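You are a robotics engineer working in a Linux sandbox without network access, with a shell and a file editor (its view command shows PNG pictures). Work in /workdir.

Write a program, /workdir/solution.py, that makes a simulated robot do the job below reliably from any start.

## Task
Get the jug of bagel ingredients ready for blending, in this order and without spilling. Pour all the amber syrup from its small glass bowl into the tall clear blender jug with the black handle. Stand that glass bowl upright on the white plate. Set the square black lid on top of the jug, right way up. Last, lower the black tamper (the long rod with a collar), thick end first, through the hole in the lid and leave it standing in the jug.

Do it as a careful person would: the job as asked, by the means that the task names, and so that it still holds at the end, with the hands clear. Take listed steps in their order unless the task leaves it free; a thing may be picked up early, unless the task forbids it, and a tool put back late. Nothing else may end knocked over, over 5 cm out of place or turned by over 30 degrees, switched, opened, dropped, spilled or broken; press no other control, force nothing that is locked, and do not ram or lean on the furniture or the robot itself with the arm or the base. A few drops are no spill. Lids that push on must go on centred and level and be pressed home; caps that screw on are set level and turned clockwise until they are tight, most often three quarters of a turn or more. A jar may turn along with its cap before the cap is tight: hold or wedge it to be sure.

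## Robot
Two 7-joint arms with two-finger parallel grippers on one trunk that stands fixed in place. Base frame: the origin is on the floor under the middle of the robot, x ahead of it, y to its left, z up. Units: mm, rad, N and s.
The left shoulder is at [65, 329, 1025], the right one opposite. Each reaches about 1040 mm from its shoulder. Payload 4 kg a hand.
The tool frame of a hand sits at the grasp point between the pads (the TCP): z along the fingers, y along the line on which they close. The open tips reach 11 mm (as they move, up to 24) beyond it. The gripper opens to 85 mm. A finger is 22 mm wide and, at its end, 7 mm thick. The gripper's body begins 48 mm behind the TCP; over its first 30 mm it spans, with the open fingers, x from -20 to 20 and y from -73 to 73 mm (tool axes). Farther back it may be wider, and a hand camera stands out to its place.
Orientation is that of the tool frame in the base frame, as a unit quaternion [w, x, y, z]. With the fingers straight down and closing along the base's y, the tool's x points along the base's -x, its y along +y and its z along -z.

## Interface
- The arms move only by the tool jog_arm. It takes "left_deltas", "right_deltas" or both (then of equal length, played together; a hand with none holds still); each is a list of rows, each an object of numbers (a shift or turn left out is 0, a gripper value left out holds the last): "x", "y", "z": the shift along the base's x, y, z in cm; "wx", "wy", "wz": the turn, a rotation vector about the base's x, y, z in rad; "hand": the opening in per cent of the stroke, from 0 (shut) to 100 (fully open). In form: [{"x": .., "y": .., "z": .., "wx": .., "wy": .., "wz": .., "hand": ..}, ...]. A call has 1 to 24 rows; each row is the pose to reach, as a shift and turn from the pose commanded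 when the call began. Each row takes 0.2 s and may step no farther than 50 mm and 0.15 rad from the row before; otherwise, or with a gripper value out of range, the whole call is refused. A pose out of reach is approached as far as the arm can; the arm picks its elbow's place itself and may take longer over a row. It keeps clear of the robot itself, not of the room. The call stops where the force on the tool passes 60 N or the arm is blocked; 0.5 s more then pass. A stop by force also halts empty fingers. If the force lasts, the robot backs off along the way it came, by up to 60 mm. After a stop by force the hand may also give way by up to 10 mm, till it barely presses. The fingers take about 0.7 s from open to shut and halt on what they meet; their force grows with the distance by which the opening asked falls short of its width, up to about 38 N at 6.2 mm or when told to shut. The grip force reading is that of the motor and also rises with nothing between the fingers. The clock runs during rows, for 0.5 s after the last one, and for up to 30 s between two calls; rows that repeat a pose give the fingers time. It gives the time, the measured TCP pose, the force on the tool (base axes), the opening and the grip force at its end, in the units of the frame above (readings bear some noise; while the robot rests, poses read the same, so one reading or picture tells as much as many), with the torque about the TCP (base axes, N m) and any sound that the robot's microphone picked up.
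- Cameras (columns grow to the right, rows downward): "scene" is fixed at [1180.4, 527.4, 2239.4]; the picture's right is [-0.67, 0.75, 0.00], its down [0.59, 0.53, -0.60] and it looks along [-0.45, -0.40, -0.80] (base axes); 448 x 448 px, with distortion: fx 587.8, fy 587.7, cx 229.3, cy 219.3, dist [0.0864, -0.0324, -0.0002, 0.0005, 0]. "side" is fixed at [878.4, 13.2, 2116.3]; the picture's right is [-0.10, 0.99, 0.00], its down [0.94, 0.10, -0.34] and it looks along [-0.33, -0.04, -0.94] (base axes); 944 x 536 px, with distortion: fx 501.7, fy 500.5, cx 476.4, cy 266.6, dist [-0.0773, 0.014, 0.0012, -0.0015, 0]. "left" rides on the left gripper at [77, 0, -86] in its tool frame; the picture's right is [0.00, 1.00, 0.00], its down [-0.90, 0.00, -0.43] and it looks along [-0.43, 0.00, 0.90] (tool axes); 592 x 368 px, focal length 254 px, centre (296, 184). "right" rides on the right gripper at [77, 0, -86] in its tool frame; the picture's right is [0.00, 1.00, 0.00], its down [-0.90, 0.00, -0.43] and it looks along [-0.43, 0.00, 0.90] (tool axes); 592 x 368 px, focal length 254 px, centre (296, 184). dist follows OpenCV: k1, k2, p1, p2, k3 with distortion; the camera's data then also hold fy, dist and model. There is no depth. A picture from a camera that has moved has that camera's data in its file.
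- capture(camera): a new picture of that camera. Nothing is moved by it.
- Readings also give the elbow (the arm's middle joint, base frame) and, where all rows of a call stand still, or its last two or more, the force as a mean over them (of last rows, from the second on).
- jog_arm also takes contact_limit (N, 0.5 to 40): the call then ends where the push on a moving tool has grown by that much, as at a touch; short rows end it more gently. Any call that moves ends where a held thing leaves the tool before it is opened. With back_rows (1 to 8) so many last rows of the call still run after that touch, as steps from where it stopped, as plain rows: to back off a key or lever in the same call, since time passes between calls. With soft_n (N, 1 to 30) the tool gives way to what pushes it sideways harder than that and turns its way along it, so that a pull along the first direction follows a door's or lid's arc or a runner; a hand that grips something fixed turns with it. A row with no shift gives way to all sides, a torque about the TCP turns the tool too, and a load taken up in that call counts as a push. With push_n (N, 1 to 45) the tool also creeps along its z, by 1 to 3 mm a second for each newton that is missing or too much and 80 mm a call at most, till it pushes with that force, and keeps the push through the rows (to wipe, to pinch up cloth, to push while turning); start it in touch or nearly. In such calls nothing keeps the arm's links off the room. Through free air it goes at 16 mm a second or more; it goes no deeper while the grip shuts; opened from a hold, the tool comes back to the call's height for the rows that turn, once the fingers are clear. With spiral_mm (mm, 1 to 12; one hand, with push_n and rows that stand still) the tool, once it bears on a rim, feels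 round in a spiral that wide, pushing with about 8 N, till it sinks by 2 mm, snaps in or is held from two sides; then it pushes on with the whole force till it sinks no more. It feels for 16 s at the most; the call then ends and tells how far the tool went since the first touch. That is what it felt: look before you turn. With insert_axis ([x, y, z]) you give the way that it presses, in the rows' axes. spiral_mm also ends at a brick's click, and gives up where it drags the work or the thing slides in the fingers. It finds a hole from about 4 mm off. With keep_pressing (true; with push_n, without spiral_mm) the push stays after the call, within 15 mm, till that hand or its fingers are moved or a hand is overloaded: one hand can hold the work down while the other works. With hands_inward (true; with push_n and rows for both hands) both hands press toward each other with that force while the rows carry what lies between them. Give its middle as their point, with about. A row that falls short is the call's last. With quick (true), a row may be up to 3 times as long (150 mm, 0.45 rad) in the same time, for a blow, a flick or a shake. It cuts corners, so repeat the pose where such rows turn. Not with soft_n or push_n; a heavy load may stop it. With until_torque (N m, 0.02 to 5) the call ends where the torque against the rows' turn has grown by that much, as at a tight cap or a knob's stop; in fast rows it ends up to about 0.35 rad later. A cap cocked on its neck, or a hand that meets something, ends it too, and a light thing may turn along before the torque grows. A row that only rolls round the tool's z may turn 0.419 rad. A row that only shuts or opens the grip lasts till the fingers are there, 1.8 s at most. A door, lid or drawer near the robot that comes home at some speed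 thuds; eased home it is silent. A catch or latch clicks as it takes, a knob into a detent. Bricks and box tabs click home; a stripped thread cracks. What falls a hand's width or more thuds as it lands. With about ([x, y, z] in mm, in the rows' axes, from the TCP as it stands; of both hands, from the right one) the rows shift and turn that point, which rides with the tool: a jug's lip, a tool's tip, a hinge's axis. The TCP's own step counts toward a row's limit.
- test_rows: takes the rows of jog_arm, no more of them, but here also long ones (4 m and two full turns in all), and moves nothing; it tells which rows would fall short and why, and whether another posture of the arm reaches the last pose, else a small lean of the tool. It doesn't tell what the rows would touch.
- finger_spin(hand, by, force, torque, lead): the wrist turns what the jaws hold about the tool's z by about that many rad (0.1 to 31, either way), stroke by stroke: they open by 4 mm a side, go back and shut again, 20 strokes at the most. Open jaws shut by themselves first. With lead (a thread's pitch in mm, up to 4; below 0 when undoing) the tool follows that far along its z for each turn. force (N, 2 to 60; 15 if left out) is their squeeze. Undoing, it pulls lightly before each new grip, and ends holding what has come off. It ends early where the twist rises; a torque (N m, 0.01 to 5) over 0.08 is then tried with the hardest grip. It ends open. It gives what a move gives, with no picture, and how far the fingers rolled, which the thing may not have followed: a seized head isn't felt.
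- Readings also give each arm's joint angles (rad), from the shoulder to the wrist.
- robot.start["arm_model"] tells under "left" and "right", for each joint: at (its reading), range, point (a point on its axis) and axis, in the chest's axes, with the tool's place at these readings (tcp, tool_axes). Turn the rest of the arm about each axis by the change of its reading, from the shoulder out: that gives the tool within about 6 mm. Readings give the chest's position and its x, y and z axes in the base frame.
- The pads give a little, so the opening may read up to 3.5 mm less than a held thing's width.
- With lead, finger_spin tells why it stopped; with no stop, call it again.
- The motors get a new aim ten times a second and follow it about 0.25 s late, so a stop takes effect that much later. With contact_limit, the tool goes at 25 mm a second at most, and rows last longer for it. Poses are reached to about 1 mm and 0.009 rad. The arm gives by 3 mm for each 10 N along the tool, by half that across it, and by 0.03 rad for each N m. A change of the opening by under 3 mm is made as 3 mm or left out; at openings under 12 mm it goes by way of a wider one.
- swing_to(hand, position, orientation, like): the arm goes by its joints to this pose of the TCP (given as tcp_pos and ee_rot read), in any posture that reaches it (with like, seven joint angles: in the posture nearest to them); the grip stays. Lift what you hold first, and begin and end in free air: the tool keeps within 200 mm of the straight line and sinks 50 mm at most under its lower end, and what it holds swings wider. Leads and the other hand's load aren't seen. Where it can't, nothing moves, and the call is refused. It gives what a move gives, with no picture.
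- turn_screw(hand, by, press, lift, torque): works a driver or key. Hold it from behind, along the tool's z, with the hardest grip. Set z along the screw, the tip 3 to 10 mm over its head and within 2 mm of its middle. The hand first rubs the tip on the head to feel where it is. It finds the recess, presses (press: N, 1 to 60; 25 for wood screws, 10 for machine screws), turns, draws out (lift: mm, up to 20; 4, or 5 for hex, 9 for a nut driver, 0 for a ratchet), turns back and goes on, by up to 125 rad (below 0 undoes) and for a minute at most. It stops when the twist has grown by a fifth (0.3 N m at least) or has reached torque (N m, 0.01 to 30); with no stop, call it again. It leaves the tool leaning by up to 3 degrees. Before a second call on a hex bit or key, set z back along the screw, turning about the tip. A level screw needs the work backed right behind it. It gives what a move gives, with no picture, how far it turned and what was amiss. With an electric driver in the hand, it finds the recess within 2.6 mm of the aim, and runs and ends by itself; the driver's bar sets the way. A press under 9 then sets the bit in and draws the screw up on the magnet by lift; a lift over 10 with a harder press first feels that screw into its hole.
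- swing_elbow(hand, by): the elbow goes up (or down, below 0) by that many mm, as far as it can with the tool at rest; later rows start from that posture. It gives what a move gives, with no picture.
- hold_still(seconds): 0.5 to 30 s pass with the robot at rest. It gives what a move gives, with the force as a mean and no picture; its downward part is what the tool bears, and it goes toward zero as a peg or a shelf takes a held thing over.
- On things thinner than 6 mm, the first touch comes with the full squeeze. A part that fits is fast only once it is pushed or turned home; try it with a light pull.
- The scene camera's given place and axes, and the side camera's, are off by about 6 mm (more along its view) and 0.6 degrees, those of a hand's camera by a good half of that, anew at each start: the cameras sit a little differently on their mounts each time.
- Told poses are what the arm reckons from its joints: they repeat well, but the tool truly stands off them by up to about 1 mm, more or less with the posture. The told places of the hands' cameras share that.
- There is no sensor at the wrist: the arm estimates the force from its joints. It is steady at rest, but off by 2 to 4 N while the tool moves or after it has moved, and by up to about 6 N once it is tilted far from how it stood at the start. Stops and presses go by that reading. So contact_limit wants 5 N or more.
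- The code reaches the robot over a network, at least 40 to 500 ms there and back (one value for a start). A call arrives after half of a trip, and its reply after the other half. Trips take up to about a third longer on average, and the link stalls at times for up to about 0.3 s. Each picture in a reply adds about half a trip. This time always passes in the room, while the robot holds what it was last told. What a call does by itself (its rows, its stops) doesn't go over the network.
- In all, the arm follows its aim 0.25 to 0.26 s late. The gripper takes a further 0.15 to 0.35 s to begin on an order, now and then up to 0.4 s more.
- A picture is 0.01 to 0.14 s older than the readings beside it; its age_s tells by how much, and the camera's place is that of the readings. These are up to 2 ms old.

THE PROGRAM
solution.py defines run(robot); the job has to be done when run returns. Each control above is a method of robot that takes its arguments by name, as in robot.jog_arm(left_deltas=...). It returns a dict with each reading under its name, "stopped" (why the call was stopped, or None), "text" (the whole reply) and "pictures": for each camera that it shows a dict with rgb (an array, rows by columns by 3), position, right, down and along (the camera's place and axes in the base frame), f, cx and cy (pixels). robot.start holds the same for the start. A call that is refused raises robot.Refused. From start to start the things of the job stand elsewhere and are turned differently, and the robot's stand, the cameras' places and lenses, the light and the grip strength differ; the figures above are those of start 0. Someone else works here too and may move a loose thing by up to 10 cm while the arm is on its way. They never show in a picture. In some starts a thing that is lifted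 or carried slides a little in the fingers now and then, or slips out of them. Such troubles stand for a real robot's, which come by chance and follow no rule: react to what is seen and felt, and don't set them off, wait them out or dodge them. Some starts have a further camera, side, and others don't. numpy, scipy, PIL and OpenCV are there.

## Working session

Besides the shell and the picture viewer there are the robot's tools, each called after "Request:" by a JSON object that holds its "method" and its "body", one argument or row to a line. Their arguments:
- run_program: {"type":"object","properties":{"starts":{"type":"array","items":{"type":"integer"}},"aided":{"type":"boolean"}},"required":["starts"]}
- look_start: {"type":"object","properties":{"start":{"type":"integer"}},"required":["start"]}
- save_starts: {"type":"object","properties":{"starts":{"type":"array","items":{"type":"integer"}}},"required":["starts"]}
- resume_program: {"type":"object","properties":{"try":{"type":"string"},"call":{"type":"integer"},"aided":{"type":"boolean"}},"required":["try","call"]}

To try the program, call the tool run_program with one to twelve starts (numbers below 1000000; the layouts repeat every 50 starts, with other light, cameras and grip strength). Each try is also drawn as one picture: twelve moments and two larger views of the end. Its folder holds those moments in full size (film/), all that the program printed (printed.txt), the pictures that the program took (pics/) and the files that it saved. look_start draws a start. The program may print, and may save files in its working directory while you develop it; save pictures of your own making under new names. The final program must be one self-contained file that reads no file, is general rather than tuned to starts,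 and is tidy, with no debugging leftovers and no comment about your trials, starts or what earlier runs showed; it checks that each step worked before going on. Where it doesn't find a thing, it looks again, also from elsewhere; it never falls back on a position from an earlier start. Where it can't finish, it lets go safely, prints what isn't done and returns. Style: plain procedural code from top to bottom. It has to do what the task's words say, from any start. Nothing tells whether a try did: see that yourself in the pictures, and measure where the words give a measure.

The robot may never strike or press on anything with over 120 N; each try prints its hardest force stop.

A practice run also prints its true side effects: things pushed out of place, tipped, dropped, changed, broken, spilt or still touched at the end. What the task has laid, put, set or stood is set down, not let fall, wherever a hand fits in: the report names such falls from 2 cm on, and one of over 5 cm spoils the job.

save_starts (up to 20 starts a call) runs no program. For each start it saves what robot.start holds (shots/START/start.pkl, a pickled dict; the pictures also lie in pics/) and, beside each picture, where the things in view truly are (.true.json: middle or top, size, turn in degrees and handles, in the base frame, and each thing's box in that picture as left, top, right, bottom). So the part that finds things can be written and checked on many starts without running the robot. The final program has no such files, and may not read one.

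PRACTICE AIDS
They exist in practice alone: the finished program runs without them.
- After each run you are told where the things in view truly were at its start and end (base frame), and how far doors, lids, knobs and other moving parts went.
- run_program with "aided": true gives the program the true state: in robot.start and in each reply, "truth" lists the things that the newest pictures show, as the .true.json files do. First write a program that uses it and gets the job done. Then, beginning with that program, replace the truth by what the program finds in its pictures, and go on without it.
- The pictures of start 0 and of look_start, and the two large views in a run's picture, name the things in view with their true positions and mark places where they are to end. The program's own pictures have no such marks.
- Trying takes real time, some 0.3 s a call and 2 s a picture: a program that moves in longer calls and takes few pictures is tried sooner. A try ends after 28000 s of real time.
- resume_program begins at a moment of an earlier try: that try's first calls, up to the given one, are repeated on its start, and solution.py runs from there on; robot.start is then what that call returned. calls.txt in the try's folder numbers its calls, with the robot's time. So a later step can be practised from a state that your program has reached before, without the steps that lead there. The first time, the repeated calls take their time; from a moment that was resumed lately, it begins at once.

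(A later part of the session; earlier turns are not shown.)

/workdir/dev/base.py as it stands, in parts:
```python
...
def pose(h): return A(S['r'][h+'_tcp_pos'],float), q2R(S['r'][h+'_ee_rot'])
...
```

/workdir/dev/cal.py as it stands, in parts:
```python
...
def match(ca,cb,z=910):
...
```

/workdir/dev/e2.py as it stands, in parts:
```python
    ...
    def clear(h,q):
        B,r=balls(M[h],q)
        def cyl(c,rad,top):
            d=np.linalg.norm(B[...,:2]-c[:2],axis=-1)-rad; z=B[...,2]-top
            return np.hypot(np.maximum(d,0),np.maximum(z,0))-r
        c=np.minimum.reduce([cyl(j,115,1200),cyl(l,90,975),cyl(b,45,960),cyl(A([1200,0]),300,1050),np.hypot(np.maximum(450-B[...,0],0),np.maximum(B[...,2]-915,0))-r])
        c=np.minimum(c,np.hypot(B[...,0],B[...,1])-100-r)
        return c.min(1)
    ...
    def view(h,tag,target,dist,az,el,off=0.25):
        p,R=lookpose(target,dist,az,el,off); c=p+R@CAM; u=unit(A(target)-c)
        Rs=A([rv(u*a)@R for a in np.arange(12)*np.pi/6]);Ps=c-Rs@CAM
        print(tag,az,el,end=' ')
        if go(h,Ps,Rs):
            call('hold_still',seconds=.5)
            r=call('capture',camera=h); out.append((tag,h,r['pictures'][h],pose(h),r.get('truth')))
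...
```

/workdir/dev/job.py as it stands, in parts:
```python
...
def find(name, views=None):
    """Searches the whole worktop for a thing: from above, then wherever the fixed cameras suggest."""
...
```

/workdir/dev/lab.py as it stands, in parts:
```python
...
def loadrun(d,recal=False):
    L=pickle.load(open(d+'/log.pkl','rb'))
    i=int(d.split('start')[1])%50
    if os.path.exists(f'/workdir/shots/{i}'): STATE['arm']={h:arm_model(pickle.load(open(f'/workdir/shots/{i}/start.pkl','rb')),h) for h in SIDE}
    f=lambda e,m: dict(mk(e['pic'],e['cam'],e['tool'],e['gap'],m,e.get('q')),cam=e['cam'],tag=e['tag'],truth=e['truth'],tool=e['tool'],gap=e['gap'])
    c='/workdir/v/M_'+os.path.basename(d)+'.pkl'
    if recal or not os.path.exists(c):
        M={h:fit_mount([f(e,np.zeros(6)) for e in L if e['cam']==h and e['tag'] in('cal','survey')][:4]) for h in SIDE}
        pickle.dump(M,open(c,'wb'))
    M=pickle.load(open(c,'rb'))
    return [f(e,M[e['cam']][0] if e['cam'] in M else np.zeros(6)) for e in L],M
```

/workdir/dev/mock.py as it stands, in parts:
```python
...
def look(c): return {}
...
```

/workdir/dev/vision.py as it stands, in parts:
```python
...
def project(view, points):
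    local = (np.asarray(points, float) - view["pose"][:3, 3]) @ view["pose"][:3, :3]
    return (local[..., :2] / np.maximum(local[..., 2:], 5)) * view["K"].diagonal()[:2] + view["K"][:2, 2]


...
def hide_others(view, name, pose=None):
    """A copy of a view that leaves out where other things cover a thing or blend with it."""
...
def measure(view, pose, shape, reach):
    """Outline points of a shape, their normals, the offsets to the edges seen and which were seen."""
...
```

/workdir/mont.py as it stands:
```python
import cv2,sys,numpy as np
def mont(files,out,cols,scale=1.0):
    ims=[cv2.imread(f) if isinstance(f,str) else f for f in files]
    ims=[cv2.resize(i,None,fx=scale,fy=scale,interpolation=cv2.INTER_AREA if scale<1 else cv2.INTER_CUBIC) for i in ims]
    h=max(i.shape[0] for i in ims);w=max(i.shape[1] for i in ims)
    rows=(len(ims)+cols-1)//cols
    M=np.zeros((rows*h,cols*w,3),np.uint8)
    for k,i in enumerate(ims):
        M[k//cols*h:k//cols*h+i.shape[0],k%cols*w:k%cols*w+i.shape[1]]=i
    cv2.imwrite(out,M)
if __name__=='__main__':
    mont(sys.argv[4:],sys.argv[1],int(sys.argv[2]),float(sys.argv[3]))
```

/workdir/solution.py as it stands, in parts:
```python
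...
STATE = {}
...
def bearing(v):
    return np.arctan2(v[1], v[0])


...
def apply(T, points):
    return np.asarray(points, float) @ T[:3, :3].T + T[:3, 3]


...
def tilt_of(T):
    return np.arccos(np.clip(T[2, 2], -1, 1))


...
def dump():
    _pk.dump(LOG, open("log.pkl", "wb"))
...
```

View /workdir/start0/pics/000_side.png

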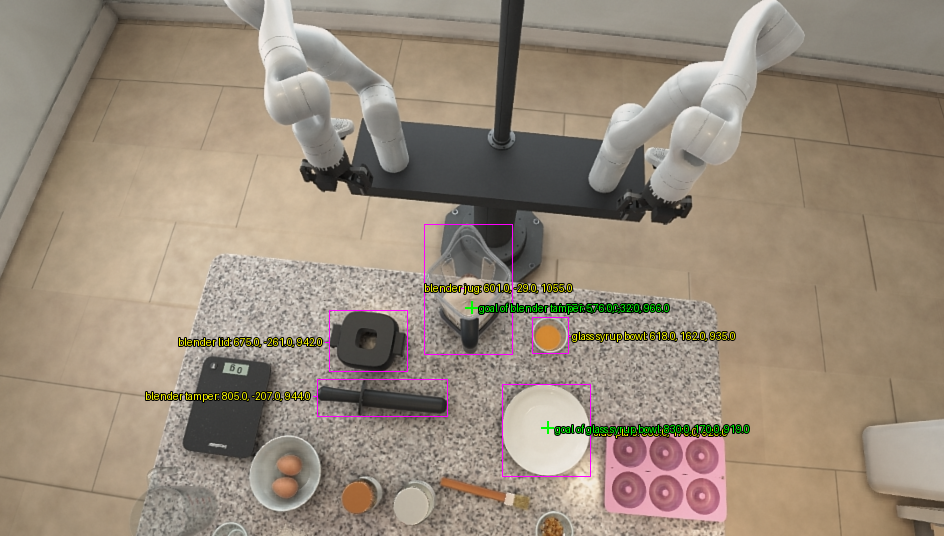

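```bash
cd /workdir; ls runs/010_start1 runs/010_start1/pics | head -40; du -sh runs; df -h /workdir | tail -1; cat shots/0/pics/000_side.true.json | head -60; head -5 runs/010_start1/calls.txt
```

```text
runs/010_start1:
calls.txt
dbg.txt
film
film.png
log.pkl
pics
printed.txt
solution.py

runs/010_start1/pics:
000_left.json
000_left.png
000_right.json
000_right.png
000_scene.json
000_scene.png
000_side.json
000_side.png
001_scene.json
001_scene.png
005_left.json
005_left.png
008_left.json
008_left.png
012_right.json
012_right.png
014_right.json
014_right.png
017_left.json
017_left.png
018_right.json
018_right.png
019_scene.json
019_scene.png
021_left.json
021_left.png
024_left.json
024_left.png
026_right.json
553M	runs
/dev/vda        252G  2.2G   79G   3% /
{"time_s": 0.0, "things": [{"name": "glass syrup bowl", "centre": [618.0, 162.0, 935.0], "size": [84.0, 84.0, 50.0], "yaw": 173.0, "tilt": 0, "foot_top_z": [910.0, 960.0], "box": [532, 317, 568, 353]}, {"name": "blender jug", "centre": [601.0, -29.0, 1055.0], "size": [164.0, 164.0, 289.0], "yaw": 143.0, "tilt": 0, "foot_top_z": [910.0, 1199.0], "handles": [[683.0, -18.0, 1080.0]], "box": [424, 224, 512, 354]}, {"name": "side plate", "centre": [830.0, 170.0, 920.0], "size": [200.0, 197.0, 20.0], "yaw": -90.0, "tilt": 0, "foot_top_z": [910.0, 930.0], "box": [502, 384, 590, 476]}, {"name": "blender lid", "centre": [675.0, -261.0, 942.0], "size": [174.0, 128.0, 64.0], "yaw": -91.0, "tilt": 0, "foot_top_z": [910.0, 974.0], "box": [329, 310, 407, 371]}, {"name": "blender tamper", "centre": [805.0, -207.0, 944.0], "size": [80.0, 80.0, 295.0], "yaw": -142.0, "tilt": 83, "foot_top_z": [881.0, 1007.0], "box": [317, 379, 447, 416]}]}1 0.1 s capture
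2 0.4 s test_rows
3 0.6 s test_rows
4 4.3 s jog_arm
5 4.5 s capture
```

```bash
cd /workdir; cat > dev/dbg.py <<'EOF'


import pickle as _pk, time as _tm, traceback as _tb
np.set_printoptions(precision=2, suppress=True, linewidth=200)
LOG, REPORTS, _TRUTH, _N = [], [], {}, [0]
_F = open("dbg.txt", "w")
_CENTRE = {"jug": [25, 0, 144.5], "lid": [0, 0, 32], "bowl": [0, 0, 25], "plate": [0, 0, 10], "tamper": [0, 0, 147.5]}
def debug(*a):
    print("%6.1f #%d" % (STATE["reply"]["time_s"], _N[0]), *a, file=_F, flush=True)
def _state():
    return dict(reply={k: v for k, v in STATE["reply"].items() if k not in ("pictures", "text")}, mount=dict(STATE["mount"]), world=dict(WORLD), held=dict(HELD))
def report(kind, name, pose, share, views):
    t = _TRUTH.get(name)
    c = apply(pose, _CENTRE[name])
    extra = ""
    if t and STATE["reply"]["time_s"] - t[0] < 8:
        t = t[1]
        extra = "err %s tilt %.0f/%s" % ((c - t["centre"]).round(1), np.degrees(tilt_of(pose)), t["tilt"])
        if name in ("jug", "lid"):
            extra += " yaw %.1f" % ((np.degrees(bearing(pose[:3, 0])) + 135 * (name == "jug") - t["yaw"] + 90) % 180 - 90)
    debug(kind, name, c.round(1), "share %.2f" % share, [v.get("index") for v in views], extra)
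    REPORTS.append(dict(kind=kind, name=name, pose=pose, share=share, views=[v.get("index") for v in views], n=_N[0], **_state()))
def snapshot(hand):
    look(hand)
_order, _make_view, _run = order, make_view, run
def order(name, **a):
    _N[0] += 1
    r = _order(name, **a)
    for t in r.get("truth") or []:
        k = t["name"].split()[-1]
        if "size" in t and k in _CENTRE and "egg" not in t["name"]:
            old = _TRUTH.get(k)
            if old and k != HELD.get("name") and np.linalg.norm(np.array(old[1]["centre"]) - t["centre"]) > 4:
                debug("   TRUE MOVE", k, old[1]["centre"], t["centre"], t["yaw"], t["tilt"])
            _TRUTH[k] = (STATE["reply"]["time_s"], t)
    odd = [l[:200] for l in r["text"].split("\n") if not l.startswith(("left_", "right_", "time_s", "chest", "left joints allow", "right joints allow"))] if name != "capture" else []
    if odd: debug("   >>", name, odd)
    return r
def make_view(camera, picture):
    v = _make_view(camera, picture)
    v["index"] = len(LOG)
    LOG.append(dict(cam=camera, pic=picture, n=_N[0], truth={k: t[1] for k, t in _TRUTH.items()}, **_state()))
    return v
def run(robot):
    t = _tm.process_time()
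    try:
        _run(robot)
    except Exception:
        print(_tb.format_exc())
    debug("end, cpu %.0f" % (_tm.process_time() - t))
    _pk.dump(dict(log=LOG, reports=REPORTS, arm=STATE["arm"]), open("log.pkl", "wb"))
EOF
cat > dev/build.py <<'EOF'
import sys,re
src="".join(open('/workdir/dev/%s.py'%f).read() for f in ('motion','vision','job'))
if sys.argv[1]=='final':
    src="".join(l for l in src.splitlines(True) if not re.match(r'\s*(debug|report|snapshot)\(',l))
    for i,l in enumerate(src.splitlines()):
        if len(l)>120: print('long',i+1,len(l))
else:
    src+=open('/workdir/dev/dbg.py').read()
    for extra in sys.argv[2:]: src+=open('/workdir/dev/%s.py'%extra).read()
compile(src,'solution.py','exec')
open('/workdir/solution.py','w').write(src); print(len(src.splitlines()),'lines')
EOF
python dev/build.py dev
```

```text
1296 lines
```

Request:
{"method": "run_program", "body": {
  "starts": [1],
  "aided": true
}}

```text
start 1: the program ran to its end; ended at 228 s after 110 calls; force stops 0; side effects: none; picture: runs/011_start1/film.png
truly, at the start (base frame, mm): glass syrup bowl middle [728.0, 382.0, 935.0], turned 35.0 degrees; blender jug middle [569.0, -37.0, 1055.0], turned -97.0 degrees; side plate middle [830.0, 170.0, 920.0], turned -90.0 degrees; blender lid middle [598.0, -366.0, 942.0], turned -53.0 degrees; blender tamper middle [805.0, -207.0, 944.0], turned -142.0 degrees
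truly, at the end (base frame, mm): glass syrup bowl middle [828.0, 169.0, 941.0], turned 19.0 degrees; blender jug middle [569.0, -37.0, 1055.0], turned -97.0 degrees; side plate middle [830.0, 170.0, 920.0], turned -90.0 degrees; blender lid middle [583.0, -60.0, 1212.0], turned -8.0 degrees; blender tamper middle [585.0, -65.0, 1201.0], turned -33.0 degrees
truly, parts that move: baking unit top drawer slides from 0 (shut) to 380 (open) mm: 0 at the start, 0 to 0 on the way, 0 at the end; kitchen scale tare button slides from 0 (shut) to 2 (open) mm: -0 at the start, -0 to -0 on the way, -0 at the end
Done.
```

```bash
cd /workdir; cat runs/011_start1/dbg.txt | cut -c1-200
```

```text
   0.0 #0 == finding the things
   0.0 #0 travel left 0 1.7 1 2 [ 440.  345. 1160.]
   3.9 #2 travel left 0 2.1 1 1 [ 430.  345. 1130.]
   7.7 #4 travel left 0 1.0 3 3 [ 420.  310. 1280.]
   9.9 #6 mount left [ 1.37 -2.36  1.28] [-0.12  0.19  0.19] 889
   9.9 #6 travel right 1 1.6 1 2 [ 440. -345. 1160.]
  14.9 #8 travel right 0 2.2 1 1 [ 430. -345. 1130.]
  18.7 #10 travel right 0 1.0 3 3 [ 420. -310. 1280.]
  20.9 #12 mount right [-0.07 -3.17  0.01] [-0.2  -0.2   0.28] 534
  20.9 #12   candidate jug 0.61 [585.87 -56.72 911.18] 0.76
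  20.9 #12   candidate jug 0.45 [626.61  38.77 909.86] 0.46
  20.9 #12   candidate jug 0.41 [509.24 -78.53 910.06] 0.43
  20.9 #12   candidate jug 0.37 [ 590.02 -392.21  910.02] 0.25
  20.9 #12 find jug [ 570.4  -37.2 1055.7] share 0.76 [3, 7] err [ 1.4 -0.2  0.7] tilt 0/0 yaw 0.4
  20.9 #12   candidate lid 0.56 [ 598.54 -365.06  910.47] 0.85
  20.9 #12 find lid [ 598.6 -365.1  942.5] share 0.85 [3, 7] err [0.6 0.9 0.5] tilt 0/0 yaw 0.2
  20.9 #12   candidate tamper 0.61 [803.18 -58.09 927.2 ] 0.8
  20.9 #12 find tamper [ 805.6 -204.5  945.1] share 0.80 [3, 7] err [0.6 2.5 1.1] tilt 83/83
  20.9 #12   candidate bowl 0.68 [729.97 381.4  909.9 ] 1.0
  20.9 #12 find bowl [730.  381.4 934.9] share 1.00 [3, 7] err [ 2.  -0.6 -0.1] tilt 0/0
  20.9 #12   candidate plate 0.75 [830.88 169.06 911.19] 0.99
  20.9 #12 find plate [830.9 169.1 921.2] share 0.99 [3, 7] err [ 0.9 -0.9  1.2] tilt 0/0
  20.9 #12 == pouring the syrup
  20.9 #12 travel right 4 3.1 7 8 [ 469.11 -286.23 1229.3 ]
  31.9 #13 travel left 4 1.5 9 10 [ 636.36  386.21 1041.87]
  34.8 #15 locate bowl [728.6 381.  935.7] share 1.00 [8] err [ 0.6 -1.   0.7] tilt 0/0
  36.8 #16    TRUE MOVE bowl [728.0, 382.0, 935.0] [1040.0, 200.0, 929.0] -90.0 0
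  36.8 #17    TRUE MOVE bowl [1040.0, 200.0, 929.0] [728.0, 382.0, 935.0] 35.0 0
  36.8 #17    TRUE MOVE bowl [728.0, 382.0, 935.0] [1040.0, 200.0, 929.0] -90.0 0
  36.8 #17 locate bowl [728.2 381.3 936.2] share 1.00 [9] err [-311.8  181.3    7.2] tilt 0/0
  38.0 #18    TRUE MOVE bowl [1040.0, 200.0, 929.0] [728.0, 382.0, 935.0] 35.0 0
  38.0 #18    TRUE MOVE bowl [728.0, 382.0, 935.0] [1040.0, 200.0, 929.0] -90.0 0
  41.1 #19    TRUE MOVE bowl [1040.0, 200.0, 929.0] [728.0, 382.0, 935.0] 35.0 0
  41.1 #19    TRUE MOVE bowl [728.0, 382.0, 935.0] [1040.0, 200.0, 929.0] -90.0 0
  43.2 #20    TRUE MOVE bowl [1040.0, 200.0, 929.0] [728.0, 379.0, 935.0] 33.0 0
  43.2 #20    TRUE MOVE bowl [728.0, 379.0, 935.0] [1040.0, 200.0, 929.0] -90.0 0
  43.2 #20 gripped bowl 7.5 30.5
  45.3 #22 loose bowl [728.4 378.3 995.7] share 1.00 [10] err [-311.6  178.3   66.7] tilt 1/0
  45.3 #23 locate jug [ 569.5  -38.3 1056.2] share 0.81 [11] err [ 0.5 -1.3  1.2] tilt 0/0 yaw 0.1
  45.3 #23 travel left 2 9.0 9 11 [ 544.5   -71.77 1287.06]
  54.6 #26 loose bowl [ 576.4  -62.4 1253.6] share 0.82 [12] err [ 0.4 -1.4  0.6] tilt 7/9
  54.6 #27   candidate jug 0.6 [584.96 -57.41 910.82] 0.79
  54.6 #27   candidate jug 0.47 [623.76  44.54 910.33] 0.58
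  54.6 #27   candidate jug 0.43 [526.02 -76.17 909.96] 0.46
  54.6 #27   candidate jug 0.43 [548.24  91.78 909.8 ] 0.5
  54.6 #27 locate jug [ 569.4  -38.6 1056.5] share 0.80 [13] err [ 0.4 -1.6  1.5] tilt 0/0 yaw 0.1
  58.0 #29   candidate jug 0.61 [585.04 -57.42 910.89] 0.8
  58.0 #29   candidate jug 0.48 [623.97  43.47 910.3 ] 0.58
  58.0 #29   candidate jug 0.42 [520.28 -75.01 909.85] 0.47
  58.0 #29   candidate jug 0.42 [548.17  91.59 909.8 ] 0.5
  58.0 #29 locate jug [ 569.4  -38.8 1056.7] share 0.79 [14] err [ 0.4 -1.8  1.7] tilt 0/0 yaw 0.2
 103.5 #35 travel left 1 4.5 19 32 [ 799.36  148.36 1072.4 ]
 109.2 #36    TRUE MOVE lid [598.0, -366.0, 942.0] [1010.0, -100.0, 1029.0] -90.0 0
 109.2 #36    TRUE MOVE lid [1010.0, -100.0, 1029.0] [1010.0, -215.0, 1004.0] -90.0 0
 109.2 #37    TRUE MOVE lid [1010.0, -215.0, 1004.0] [598.0, -366.0, 942.0] -53.0 0
 109.2 #37    TRUE MOVE lid [598.0, -366.0, 942.0] [1010.0, -100.0, 1029.0] -90.0 0
 109.2 #37    TRUE MOVE lid [1010.0, -100.0, 1029.0] [1010.0, -215.0, 1004.0] -90.0 0
 109.2 #37 loose bowl [ 830.4  168.4 1042.8] share 0.70 [16] err [-309.6  -61.6  113.8] tilt 1/0
 109.2 #37 locate plate [829.5 167.8 921.5] share 0.85 [16] err [-0.5 -2.2  1.5] tilt 0/0
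 109.2 #37 syrup left 0.0
 109.2 #37 == standing the bowl on the plate
 109.2 #37 travel left 1 2.8 19 32 [ 797.71  147.47 1073.52]
 109.2 #38    TRUE MOVE lid [1010.0, -215.0, 1004.0] [598.0, -366.0, 942.0] -53.0 0
 109.2 #38    TRUE MOVE lid [598.0, -366.0, 942.0] [1010.0, -100.0, 1029.0] -90.0 0
 109.2 #38    TRUE MOVE lid [1010.0, -100.0, 1029.0] [1010.0, -215.0, 1004.0] -90.0 0
 109.2 #38 loose bowl [ 830.5  168.5 1042.9] share 0.68 [17] err [-309.5  -61.5  113.9] tilt 1/0
 109.2 #38 locate plate [829.4 168.  921.7] share 0.85 [17] err [-0.6 -2.   1.7] tilt 0/0
 112.1 #39    TRUE MOVE lid [1010.0, -215.0, 1004.0] [598.0, -366.0, 942.0] -53.0 0
 112.1 #39    TRUE MOVE lid [598.0, -366.0, 942.0] [1010.0, -100.0, 1029.0] -90.0 0
 112.1 #39    TRUE MOVE lid [1010.0, -100.0, 1029.0] [1010.0, -215.0, 1004.0] -90.0 0
 112.1 #40    TRUE MOVE lid [1010.0, -215.0, 1004.0] [598.0, -366.0, 942.0] -53.0 0
 112.1 #40    TRUE MOVE lid [598.0, -366.0, 942.0] [1010.0, -100.0, 1029.0] -90.0 0
 112.1 #40    TRUE MOVE lid [1010.0, -100.0, 1029.0] [1010.0, -215.0, 1004.0] -90.0 0
 112.1 #40 loose bowl [830.2 168.3 977.6] share 0.53 [18] err [-309.8  -61.7   48.6] tilt 2/0
 112.1 #40 locate plate [829.6 168.9 924.8] share 1.00 [18] err [-0.4 -1.1  4.8] tilt 0/0
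 113.9 #41    TRUE MOVE lid [1010.0, -215.0, 1004.0] [598.0, -366.0, 942.0] -53.0 0
 113.9 #41    TRUE MOVE lid [598.0, -366.0, 942.0] [1010.0, -100.0, 1029.0] -90.0 0
 113.9 #41    TRUE MOVE lid [1010.0, -100.0, 1029.0] [1010.0, -215.0, 1004.0] -90.0 0
 116.9 #42    TRUE MOVE lid [1010.0, -215.0, 1004.0] [598.0, -366.0, 942.0] -53.0 0
 116.9 #42    TRUE MOVE lid [598.0, -366.0, 942.0] [1010.0, -100.0, 1029.0] -90.0 0
 116.9 #42    TRUE MOVE lid [1010.0, -100.0, 1029.0] [1010.0, -215.0, 1004.0] -90.0 0
 116.9 #42 lowered -5.513506764074464 [0.1, 0.7, 4.8]
 118.8 #43    TRUE MOVE bowl [1140.0, 230.0, 929.0] [828.0, 169.0, 941.0] 19.0 0
 118.8 #43    TRUE MOVE lid [1010.0, -215.0, 1004.0] [598.0, -366.0, 942.0] -53.0 0
 118.8 #43    TRUE MOVE bowl [828.0, 169.0, 941.0] [1040.0, 200.0, 929.0] -90.0 0
 118.8 #43    TRUE MOVE lid [598.0, -366.0, 942.0] [1010.0, -100.0, 1029.0] -90.0 0
 118.8 #43    TRUE MOVE bowl [1040.0, 200.0, 929.0] [1140.0, 230.0, 929.0] -90.0 0
 118.8 #43    TRUE MOVE lid [1010.0, -100.0, 1029.0] [1010.0, -215.0, 1004.0] -90.0 0
 121.1 #44    TRUE MOVE bowl [1140.0, 230.0, 929.0] [828.0, 169.0, 941.0] 19.0 0
 121.1 #44    TRUE MOVE lid [1010.0, -215.0, 1004.0] [598.0, -366.0, 942.0] -53.0 0
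 121.1 #44    TRUE MOVE bowl [828.0, 169.0, 941.0] [1040.0, 200.0, 929.0] -90.0 0
 121.1 #44    TRUE MOVE lid [598.0, -366.0, 942.0] [1010.0, -100.0, 1029.0] -90.0 0
 121.1 #44    TRUE MOVE bowl [1040.0, 200.0, 929.0] [1140.0, 230.0, 929.0] -90.0 0
 121.1 #45    TRUE MOVE bowl [1140.0, 230.0, 929.0] [828.0, 169.0, 941.0] 19.0 0
 121.1 #45    TRUE MOVE lid [1010.0, -100.0, 1029.0] [598.0, -366.0, 942.0] -53.0 0
 121.1 #45    TRUE MOVE bowl [828.0, 169.0, 941.0] [1040.0, 200.0, 929.0] -90.0 0
 121.1 #45    TRUE MOVE lid [598.0, -366.0, 942.0] [1010.0, -100.0, 1029.0] -90.0 0
 121.1 #45    TRUE MOVE bowl [1040.0, 200.0, 929.0] [1140.0, 230.0, 929.0] -90.0 0
 121.1 #45 == setting the lid on the jug
 121.1 #45 travel left 6 1.4 8 8 [ 541.16  195.29 1270.35]
 124.2 #46    TRUE MOVE bowl [1140.0, 230.0, 929.0] [828.0, 169.0, 941.0] 19.0 0
 124.2 #46    TRUE MOVE lid [1010.0, -100.0, 1029.0] [598.0, -366.0, 942.0] -53.0 0
 124.2 #46 travel right 9 12.1 4 12 [ 535.51 -353.08 1066.84]
 129.9 #48 locate lid [ 597.5 -365.8  942.9] share 0.96 [20] err [-0.5  0.2  0.9] tilt 0/0 yaw 0.3
 131.9 #49    TRUE MOVE lid [598.0, -366.0, 942.0] [571.0, -414.0, 942.0] -44.0 0
 131.9 #50   candidate lid 0.65 [ 570.55 -413.82  910.49] 0.93
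 131.9 #50 locate lid [ 570.6 -413.8  942.5] share 0.93 [21] err [-0.4  0.2  0.5] tilt 0/0 yaw -0.3
 133.9 #51 travel right 7 7.0 6 12 [ 555.02 -338.7  1062.31]
 136.2 #53 locate lid [ 570.6 -413.   943.2] share 0.99 [22] err [-0.4  1.   1.2] tilt 0/0 yaw -0.1
 138.2 #55 locate lid [ 570.4 -413.4  943.1] share 0.96 [23] err [-0.6  0.6  1.1] tilt 0/0 yaw -0.1
 142.6 #57    TRUE MOVE lid [571.0, -414.0, 942.0] [1010.0, -215.0, 1004.0] -90.0 0
 144.7 #58    TRUE MOVE lid [1010.0, -215.0, 1004.0] [570.0, -415.0, 942.0] -44.0 0
 144.7 #58    TRUE MOVE lid [570.0, -415.0, 942.0] [1010.0, -215.0, 1004.0] -90.0 0
 144.7 #58 gripped lid 27.3 25.4
 146.7 #60 locate jug [ 570.9  -36.3 1057. ] share 0.88 [24] err [1.9 0.7 2. ] tilt 0/0 yaw 0.2
 146.7 #60 travel right 2 6.7 2 4 [ 589.45  -12.94 1290.29]
 152.5 #63 loose lid [ 587.8  -56.4 1259.2] share 0.65 [25, 26] err [ 0.8  0.6 -0.8] tilt 6/0 yaw 4.2
 152.5 #63 locate jug [ 570.8  -36.2 1057.3] share 0.91 [25, 26] err [1.8 0.8 2.3] tilt 0/0 yaw 0.2
 152.5 #63 lid off [ 1.66  3.21 40.63] [ 6.1  -1.13  4.  ]
 156.7 #66 loose lid [ 585.6  -55.5 1244.6] share 0.81 [27, 28] err [-0.4  0.5  1.6] tilt 5/6 yaw 0.1
 156.7 #66 locate jug [ 571.   -36.1 1057.6] share 0.92 [27, 28] err [2.  0.9 2.6] tilt 0/0 yaw 0.3
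 156.7 #66 lid off [-2.04 -2.69 25.68] [-5.4   0.97 -4.11]
 159.3 #69 loose lid [ 586.6  -55.8 1240.7] share 0.77 [29, 30] err [-0.4  0.2  2.7] tilt 1/1 yaw 0.5
 159.3 #69 locate jug [ 570.9  -35.9 1057.9] share 0.92 [29, 30] err [1.9 1.1 2.9] tilt 0/0 yaw 0.2
 159.3 #69 lid off [-0.67  0.72 21.44] [1.14 0.61 0.33]
 164.0 #71    >> jog_arm ["stopped in row 11 (right hand): the force on the tool changed by as much as was asked; the commanded pose now lies on the row's line, as far along as the tool got"]
 165.2 #72 short right stopped in row 11 (right hand): the force on the tool changed by as much as was asked; the commanded pose now lies on the row's line, as far along as the tool got [  6.26   0.55
 165.2 #72 lowered 4.850857069695621 [-0.3, -3.3, -0.5]
 167.3 #73    TRUE MOVE lid [586.0, -57.0, 1223.0] [583.0, -59.0, 1212.0] -8.0 3
 169.6 #76 loose lid [ 582.7  -59.2 1212.9] share 0.68 [31, 32] err [-0.3 -0.2  0.9] tilt 4/3 yaw 0.2
 169.6 #76 locate jug [ 570.9  -36.3 1057.7] share 0.90 [31, 32] err [1.9 0.7 2.7] tilt 0/0 yaw 0.6
 169.6 #76 lid seat [-2.51 -2.   -6.19] [ 2.62 -2.58 -1.29]
 169.6 #76 == lowering the tamper through the lid
 169.6 #76 travel left 6 0.4 7 8 [ 540.64  213.5  1307.9 ]
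 171.8 #77 travel right 3 3.8 2 8 [ 750.29 -313.65 1042.77]
 175.8 #78    TRUE MOVE lid [583.0, -59.0, 1212.0] [1010.0, -215.0, 1004.0] -90.0 0
 175.8 #78    TRUE MOVE lid [1010.0, -215.0, 1004.0] [1010.0, -100.0, 1029.0] -90.0 0
 175.8 #78    TRUE MOVE bowl [828.0, 169.0, 941.0] [1140.0, -485.0, 929.0] -90.0 0
 175.8 #78    TRUE MOVE jug [569.0, -37.0, 1055.0] [1080.0, -600.0, 982.0] -150.0 0
 175.8 #79    TRUE MOVE bowl [1140.0, -485.0, 929.0] [828.0, 169.0, 941.0] 19.0 0
 175.8 #79    TRUE MOVE jug [1080.0, -600.0, 982.0] [569.0, -37.0, 1055.0] -97.0 0
 175.8 #79    TRUE MOVE lid [1010.0, -100.0, 1029.0] [583.0, -59.0, 1212.0] -8.0 3
 175.8 #79    TRUE MOVE lid [583.0, -59.0, 1212.0] [1010.0, -215.0, 1004.0] -90.0 0
 175.8 #79    TRUE MOVE lid [1010.0, -215.0, 1004.0] [1010.0, -100.0, 1029.0] -90.0 0
 175.8 #79    TRUE MOVE bowl [828.0, 169.0, 941.0] [1140.0, -485.0, 929.0] -90.0 0
 175.8 #79    TRUE MOVE jug [569.0, -37.0, 1055.0] [1080.0, -600.0, 982.0] -150.0 0
 175.8 #79 locate tamper [ 804.8 -206.6  945.9] share 0.89 [33] err [-0.2  0.4  1.9] tilt 83/83
 177.8 #80    TRUE MOVE bowl [1140.0, -485.0, 929.0] [828.0, 169.0, 941.0] 19.0 0
 177.8 #80    TRUE MOVE jug [1080.0, -600.0, 982.0] [569.0, -37.0, 1055.0] -97.0 0
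 177.8 #80    TRUE MOVE lid [1010.0, -100.0, 1029.0] [583.0, -59.0, 1212.0] -8.0 3
 177.8 #80    TRUE MOVE lid [583.0, -59.0, 1212.0] [1010.0, -215.0, 1004.0] -90.0 0
 177.8 #80    TRUE MOVE lid [1010.0, -215.0, 1004.0] [1010.0, -100.0, 1029.0] -90.0 0
 177.8 #80    TRUE MOVE bowl [828.0, 169.0, 941.0] [1140.0, -485.0, 929.0] -90.0 0
 177.8 #81    TRUE MOVE bowl [1140.0, -485.0, 929.0] [828.0, 169.0, 941.0] 19.0 0
 177.8 #81    TRUE MOVE lid [1010.0, -100.0, 1029.0] [583.0, -59.0, 1212.0] -8.0 3
 177.8 #81    TRUE MOVE lid [583.0, -59.0, 1212.0] [1010.0, -215.0, 1004.0] -90.0 0
 177.8 #81    TRUE MOVE lid [1010.0, -215.0, 1004.0] [1010.0, -100.0, 1029.0] -90.0 0
 177.8 #81    TRUE MOVE bowl [828.0, 169.0, 941.0] [1140.0, -485.0, 929.0] -90.0 0
 177.8 #81 locate tamper [ 804.7 -206.5  945.6] share 0.89 [34] err [-0.3  0.5  1.6] tilt 83/83
 179.0 #82    TRUE MOVE bowl [1140.0, -485.0, 929.0] [828.0, 169.0, 941.0] 19.0 0
 179.0 #82    TRUE MOVE lid [1010.0, -100.0, 1029.0] [583.0, -59.0, 1212.0] -8.0 3
 179.0 #82    TRUE MOVE lid [583.0, -59.0, 1212.0] [1010.0, -215.0, 1004.0] -90.0 0
 179.0 #82    TRUE MOVE lid [1010.0, -215.0, 1004.0] [1010.0, -100.0, 1029.0] -90.0 0
 179.0 #82    TRUE MOVE bowl [828.0, 169.0, 941.0] [1140.0, -485.0, 929.0] -90.0 0
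 182.1 #83    TRUE MOVE bowl [1140.0, -485.0, 929.0] [828.0, 169.0, 941.0] 19.0 0
 182.1 #83    TRUE MOVE lid [1010.0, -100.0, 1029.0] [583.0, -59.0, 1212.0] -8.0 3
 182.1 #83    TRUE MOVE lid [583.0, -59.0, 1212.0] [1010.0, -215.0, 1004.0] -90.0 0
 182.1 #83    TRUE MOVE lid [1010.0, -215.0, 1004.0] [1010.0, -100.0, 1029.0] -90.0 0
 182.1 #83    TRUE MOVE bowl [828.0, 169.0, 941.0] [1140.0, -485.0, 929.0] -90.0 0
 184.1 #84    TRUE MOVE bowl [1140.0, -485.0, 929.0] [828.0, 169.0, 941.0] 19.0 0
 184.1 #84    TRUE MOVE lid [1010.0, -100.0, 1029.0] [583.0, -59.0, 1212.0] -8.0 3
 184.1 #84    TRUE MOVE lid [583.0, -59.0, 1212.0] [1010.0, -215.0, 1004.0] -90.0 0
 184.1 #84    TRUE MOVE lid [1010.0, -215.0, 1004.0] [1010.0, -100.0, 1029.0] -90.0 0
 184.1 #84    TRUE MOVE bowl [828.0, 169.0, 941.0] [1140.0, -485.0, 929.0] -90.0 0
 184.1 #84 gripped tamper 28.8 30.9
 186.2 #85    TRUE MOVE bowl [1140.0, -485.0, 929.0] [828.0, 169.0, 941.0] 19.0 0
 186.2 #85    TRUE MOVE lid [1010.0, -100.0, 1029.0] [583.0, -59.0, 1212.0] -8.0 3
 186.2 #85    TRUE MOVE lid [583.0, -59.0, 1212.0] [1010.0, -215.0, 1004.0] -90.0 0
 186.2 #85    TRUE MOVE lid [1010.0, -215.0, 1004.0] [1010.0, -100.0, 1029.0] -90.0 0
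 186.2 #85    TRUE MOVE bowl [828.0, 169.0, 941.0] [1140.0, -485.0, 929.0] -90.0 0
 187.9 #86    TRUE MOVE bowl [1140.0, -485.0, 929.0] [828.0, 169.0, 941.0] 19.0 0
 187.9 #86    TRUE MOVE lid [1010.0, -100.0, 1029.0] [583.0, -59.0, 1212.0] -8.0 3
 187.9 #86    TRUE MOVE lid [583.0, -59.0, 1212.0] [1010.0, -215.0, 1004.0] -90.0 0
 187.9 #86    TRUE MOVE lid [1010.0, -215.0, 1004.0] [1010.0, -100.0, 1029.0] -90.0 0
 187.9 #86    TRUE MOVE bowl [828.0, 169.0, 941.0] [1140.0, -485.0, 929.0] -90.0 0
 187.9 #87    TRUE MOVE bowl [1140.0, -485.0, 929.0] [828.0, 169.0, 941.0] 19.0 0
 187.9 #87    TRUE MOVE lid [1010.0, -100.0, 1029.0] [583.0, -59.0, 1212.0] -8.0 3
 187.9 #87    TRUE MOVE lid [583.0, -59.0, 1212.0] [1010.0, -215.0, 1004.0] -90.0 0
 187.9 #87    TRUE MOVE lid [1010.0, -215.0, 1004.0] [1010.0, -100.0, 1029.0] -90.0 0
 187.9 #87    TRUE MOVE bowl [828.0, 169.0, 941.0] [1140.0, -485.0, 929.0] -90.0 0
 187.9 #87 loose tamper [ 801.8 -205.2 1053.6] share 0.73 [35] err [-4.2  0.8  9.6] tilt 87/83
 187.9 #87 travel right 33 2.0 35 36 [ 643.56 -402.46 1385.22]
 192.5 #88    TRUE MOVE bowl [1140.0, -485.0, 929.0] [828.0, 169.0, 941.0] 19.0 0
 192.5 #88    TRUE MOVE lid [1010.0, -100.0, 1029.0] [583.0, -59.0, 1212.0] -8.0 3
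 192.5 #88    TRUE MOVE lid [583.0, -59.0, 1212.0] [1010.0, -215.0, 1004.0] -90.0 0
 192.5 #88    TRUE MOVE lid [1010.0, -215.0, 1004.0] [1010.0, -100.0, 1029.0] -90.0 0
 196.2 #89    TRUE MOVE lid [1010.0, -100.0, 1029.0] [583.0, -59.0, 1212.0] -8.0 3
 196.2 #90 loose tamper [ 640.  -404.3 1312.2] share 0.15 [36] err [-8.   1.7  5.2] tilt 2/4
 196.2 #91 loose lid [ 583.5  -61.8 1212.1] share 0.50 [37] err [ 0.5 -2.8  0.1] tilt 3/3 yaw 0.9
 196.2 #91 locate jug [ 571.2  -35.2 1057.8] share 0.94 [37] err [2.2 1.8 2.8] tilt 0/0 yaw 0.1
 196.2 #91 loose lid [ 583.6  -61.7 1212.1] share 0.51 [37] err [ 0.6 -2.7  0.1] tilt 3/3 yaw 0.8
 196.2 #91 travel right 1 2.5 5 5 [ 586.48  -62.68 1504.26]
 201.8 #94 loose tamper [ 593.   -64.7 1427.1] share 0.73 [38, 39] err [ 0.  -0.7  0.1] tilt 5/4
 201.8 #94 loose lid [ 583.5  -60.3 1212.3] share 0.50 [38, 39] err [ 0.5 -1.3  0.3] tilt 17/3 yaw 2.3
 201.8 #94 locate jug [ 571.1  -35.2 1057.9] share 0.93 [38, 39] err [2.1 1.8 2.9] tilt 0/0 yaw 0.1
 201.8 #94 loose lid [ 583.5  -60.3 1212.3] share 0.50 [38, 39] err [ 0.5 -1.3  0.3] tilt 17/3 yaw 2.4
 203.6 #96 loose lid [ 583.6  -60.3 1212.2] share 0.50 [40] err [ 0.6 -1.3  0.2] tilt 17/3 yaw 2.2
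 203.6 #96 locate jug [ 571.2  -35.2 1057.9] share 0.93 [40] err [2.2 1.8 2.9] tilt 0/0 yaw 0.2
 203.6 #96 loose lid [ 583.6  -60.3 1212.2] share 0.50 [40] err [ 0.6 -1.3  0.2] tilt 17/3 yaw 2.1
 203.6 #96 travel right 1 1.7 5 5 [ 581.82  -68.98 1502.83]
 206.5 #99 loose tamper [ 582.5  -69.7 1424.6] share 0.74 [41, 42] err [ 0.5 -0.7  0.6] tilt 0/1
 206.5 #99 loose lid [ 583.6  -60.5 1212.1] share 0.50 [41, 42] err [ 0.6 -1.5  0.1] tilt 17/3 yaw 2.2
 206.5 #99 locate jug [ 571.1  -35.3 1057.9] share 0.93 [41, 42] err [2.1 1.7 2.9] tilt 0/0 yaw 0.2
 206.5 #99 loose lid [ 583.6  -60.5 1212.1] share 0.50 [41, 42] err [ 0.6 -1.5  0.1] tilt 17/3 yaw 2.2
 206.5 #99 tamper off [ 0.37 -0.12 34.43] [-0.11  0.1   0.25]
 209.0 #102 loose tamper [ 581.4  -69.1 1402.1] share 0.76 [43, 44] err [ 0.4 -0.1  0.1] tilt 0/1
 209.0 #102 loose lid [ 583.9  -60.3 1212. ] share 0.50 [43, 44] err [ 0.9 -1.3 -0. ] tilt 18/3 yaw 1.1
 209.0 #102 locate jug [ 571.2  -35.2 1058. ] share 0.93 [43, 44] err [2.2 1.8 3. ] tilt 0/0 yaw 0.1
 209.0 #102 loose lid [ 583.9  -60.3 1212. ] share 0.50 [43, 44] err [ 0.9 -1.3 -0. ] tilt 18/3 yaw 1.1
 209.0 #102 tamper off [-1.03  1.84 12.13] [ 0.39  0.16 -0.31]
 221.6 #105    >> jog_arm ["stopped in row 23 (right hand): the force on the tool changed by as much as was asked; the commanded pose now lies on the row's line, as far along as the tool got"]
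 222.9 #106 short right stopped in row 23 (right hand): the force on the tool changed by as much as was asked; the commanded pose now lies on the row's line, as far along as the tool got [10.17 -1.29 
 222.9 #106 lowered 3.229188163555591 [1.2, 3.4, 1.5]
 227.2 #110 loose tamper [ 585.5  -67.4 1200.2] share 0.84 [45, 46] err [ 0.5 -2.4 -0.8] tilt 2/3
 227.2 #110 end, cpu 19
```

View /workdir/runs/011_start1/film.png

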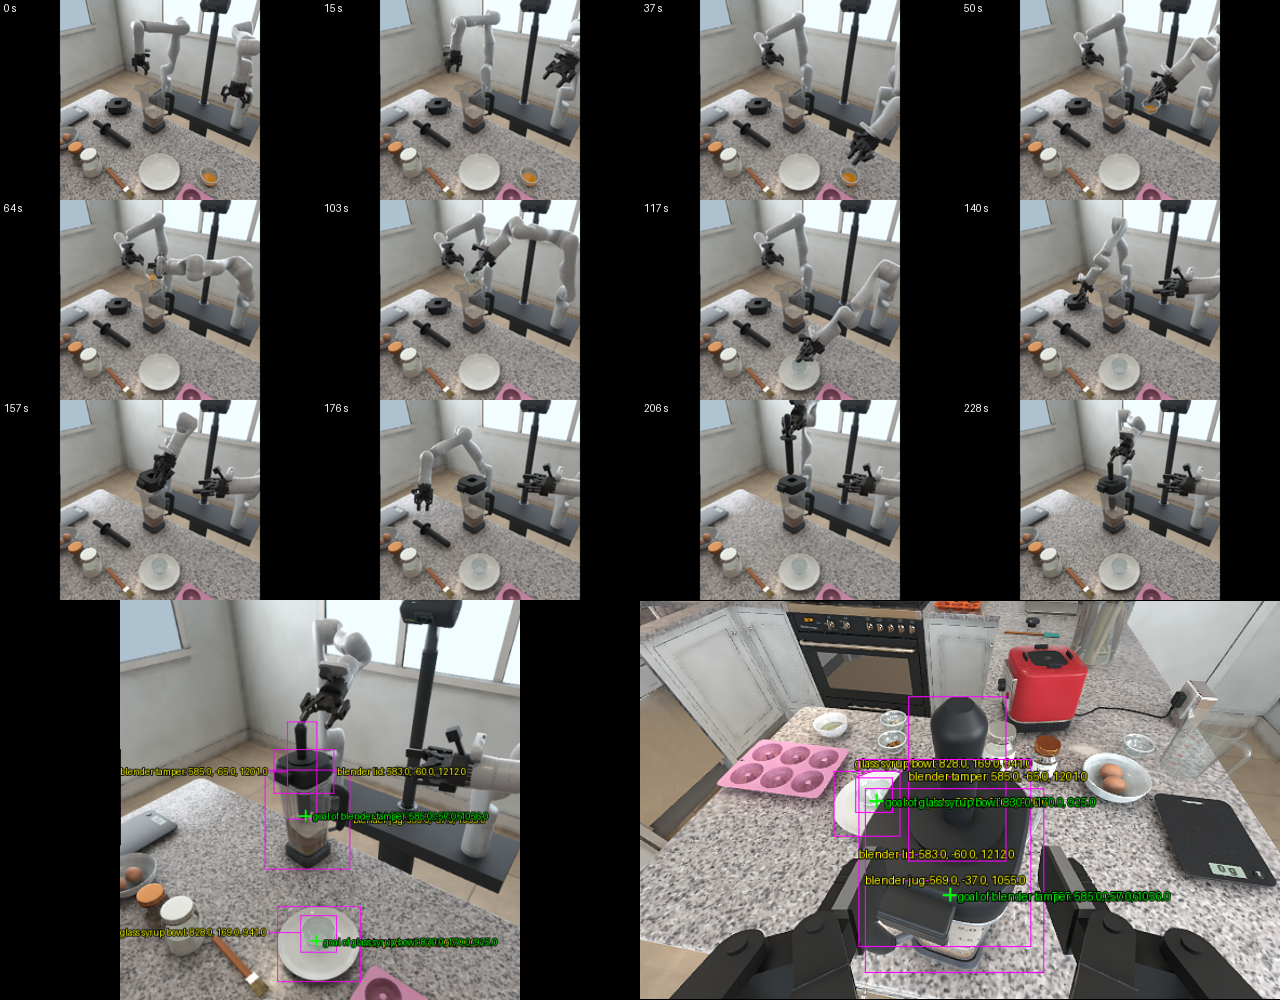

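```bash
cd /workdir; python - <<'EOF'
import re
s=open('dev/dbg.py').read()
s=s.replace('''        k = t["name"].split()[-1]
        if "size" in t and k in _CENTRE and "egg" not in t["name"]:''','''        k = t["name"].split()[-1]
        if "size" in t and t["name"] in ("glass syrup bowl", "blender jug", "side plate", "blender lid", "blender tamper"):''')
s=s.replace('''    if odd: debug("   >>", name, odd)''','''    odd = [l[:22] + l[l.find(":"):][:45] if l.startswith("stopped in") else l for l in odd]
    if odd: debug("   >>", name, odd)''')
s=s.replace('''def debug(*a):
''','''def debug(*a):
    a = [x[:18] if isinstance(x, str) and x.startswith("stopped in") else round(float(x), 2) if isinstance(x, float) else x for x in a]
''')
open('dev/dbg.py','w').write(s)
EOF
cp dev/lab.py old/lab_v2.py
cat > dev/lab2.py <<'EOF'
import sys,pickle,glob,os,json,time
sys.path.insert(0,'/workdir')
from mont import mont
VERB=False
def debug(*a):
    if VERB: print(*a)
def report(*a): pass
def snapshot(*a): pass
for f in ('motion','vision','job'): exec(open('/workdir/dev/%s.py'%f).read())
np.set_printoptions(precision=2,suppress=True,linewidth=170)
CENTRE={"jug":[25,0,144.5],"lid":[0,0,32],"bowl":[0,0,25],"plate":[0,0,10],"tamper":[0,0,147.5]}
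def rundir(run,start=None): return sorted(glob.glob('/workdir/runs/%03d_start%s'%(run,'*' if start is None else start)))[0]
def load(run,start=None):
    D=pickle.load(open((run if isinstance(run,str) else rundir(run,start))+'/log.pkl','rb')); STATE['arm']=D['arm']; return D
def restore(e):
    STATE['reply']=e['reply']; STATE['mount']=e['mount']; WORLD.clear(); WORLD.update(e['world']); HELD.clear(); HELD.update(e['held'])
def getview(D,i):
    e=D['log'][i]; STATE['arm']=D['arm']; restore(e)
    STATE['mount']=D['log'][-1]['mount']
    v=make_view(e['cam'],e['pic']); v['truth']=e['truth']; v['index']=i; return v
def overlay(view,pose,shape,sc=2,crop=True,reach=2.5,pad=20):
    im=view['rgb'][...,::-1].copy(); im[view['free']==0]=im[view['free']==0]*0.7+np.array([60,0,0])
    im=cv2.resize(im,None,fx=sc,fy=sc,interpolation=cv2.INTER_CUBIC)
    P,N,off,seen=measure(view,pose,shape,reach); px=project(view,apply(pose,P))
    for p,o,s in zip(px,off,seen):
        cv2.circle(im,tuple(np.rint((p+.5)*sc-.5).astype(int)),1,(0,255,0) if s and abs(o)<1.5 else (0,0,255),-1)
    if crop and len(px):
        lo=np.maximum((px.min(0)-pad)*sc,0).astype(int); hi=((px.max(0)+pad)*sc).astype(int); im=im[lo[1]:hi[1],lo[0]:hi[0]]
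        f=crop/max(im.shape[:2]) if crop is not True else 1
        im=cv2.resize(im,None,fx=f,fy=f,interpolation=cv2.INTER_AREA)
    return im
def showrep(D,r,crop=400,sc=3):
    out=[]
    V=[getview(D,i) for i in r['views']]; restore(r)
    for v in V:
        im=overlay(hide_others(v,r['name'],r['pose']),r['pose'],SHAPES[r['name']],sc,crop)
        cv2.putText(im,'%d %s %.2f'%(v['index'],r['name'],r['share']),(3,14),0,.5,(0,0,255),1); out.append(im)
    return out
def terr(name,pose,t):
    e=apply(pose,CENTRE[name])-t['centre']; y=(np.degrees(bearing(pose[:3,0]))+135*(name=='jug')-t['yaw']+90)%180-90 if name in('jug','lid') else 0
    return e,np.degrees(tilt_of(pose)),t['tilt'],y
EOF
cat > dev/rep.py <<'EOF'
# rep.py run start name:view,name:view ... [cols crop]
exec(open('/workdir/dev/lab2.py').read())
D=load(int(sys.argv[1]),sys.argv[2]); ims=[]
crop=int(sys.argv[5]) if len(sys.argv)>5 else 400
for k in sys.argv[3].split(','):
    n,i=k.split(':'); i=int(i)
    if n=='raw':
        im=D['log'][i]['pic']['rgb'][...,::-1]; f=crop/max(im.shape); ims.append(cv2.resize(im,None,fx=f,fy=f,interpolation=cv2.INTER_AREA)); continue
    r=[r for r in D['reports'] if r['name']==n and i in r['views']][-1]
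    ims.append(showrep(D,r,crop)[r['views'].index(i)])
mont(ims,'/workdir/v/a.png',int(sys.argv[4]) if len(sys.argv)>4 else 3)
EOF
python dev/rep.py 11 1 lid:25,lid:26,lid:29,lid:30,lid:31,lid:32,lid:37,lid:43,lid:44,tamper:35,tamper:36,tamper:43,tamper:44,bowl:18,raw:19,raw:15 4 380
```

```text
(no output)
```

View /workdir/v/a.png

```text
read_image /workdir/v/a.png failed: ret.returncode=1, ret.stderr=b'convert: the picture is 7104x4416 pixels; each side may be at most 4096\n'
```

```bash
cd /workdir; sed -i 's/def showrep(D,r,crop=400,sc=3)/def showrep(D,r,crop=400,sc=3)/' dev/lab2.py; sed -i 's/im=D\[.log.\]\[i\]\[.pic.\]\[.rgb.\]\[...,::-1\]; f=crop\/max(im.shape)/im=D["log"][i]["pic"]["rgb"][...,::-1]; f=crop\/max(im.shape)/' dev/rep.py; python - <<'EOF'
s=open('/workdir/dev/lab2.py').read()
s=s.replace("    if crop and len(px):\n","    if not len(px): return cv2.resize(im,None,fx=crop/im.shape[1],fy=crop/im.shape[1],interpolation=cv2.INTER_AREA)\n    if crop and len(px):\n")
open('/workdir/dev/lab2.py','w').write(s)
EOF
python dev/rep.py 11 1 lid:25,lid:26,lid:29,lid:30,lid:31,lid:32,lid:37,lid:43,lid:44,tamper:35,tamper:36,tamper:43,tamper:44,bowl:18,raw:19,raw:15 4 380
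```

```text
(no output)
```

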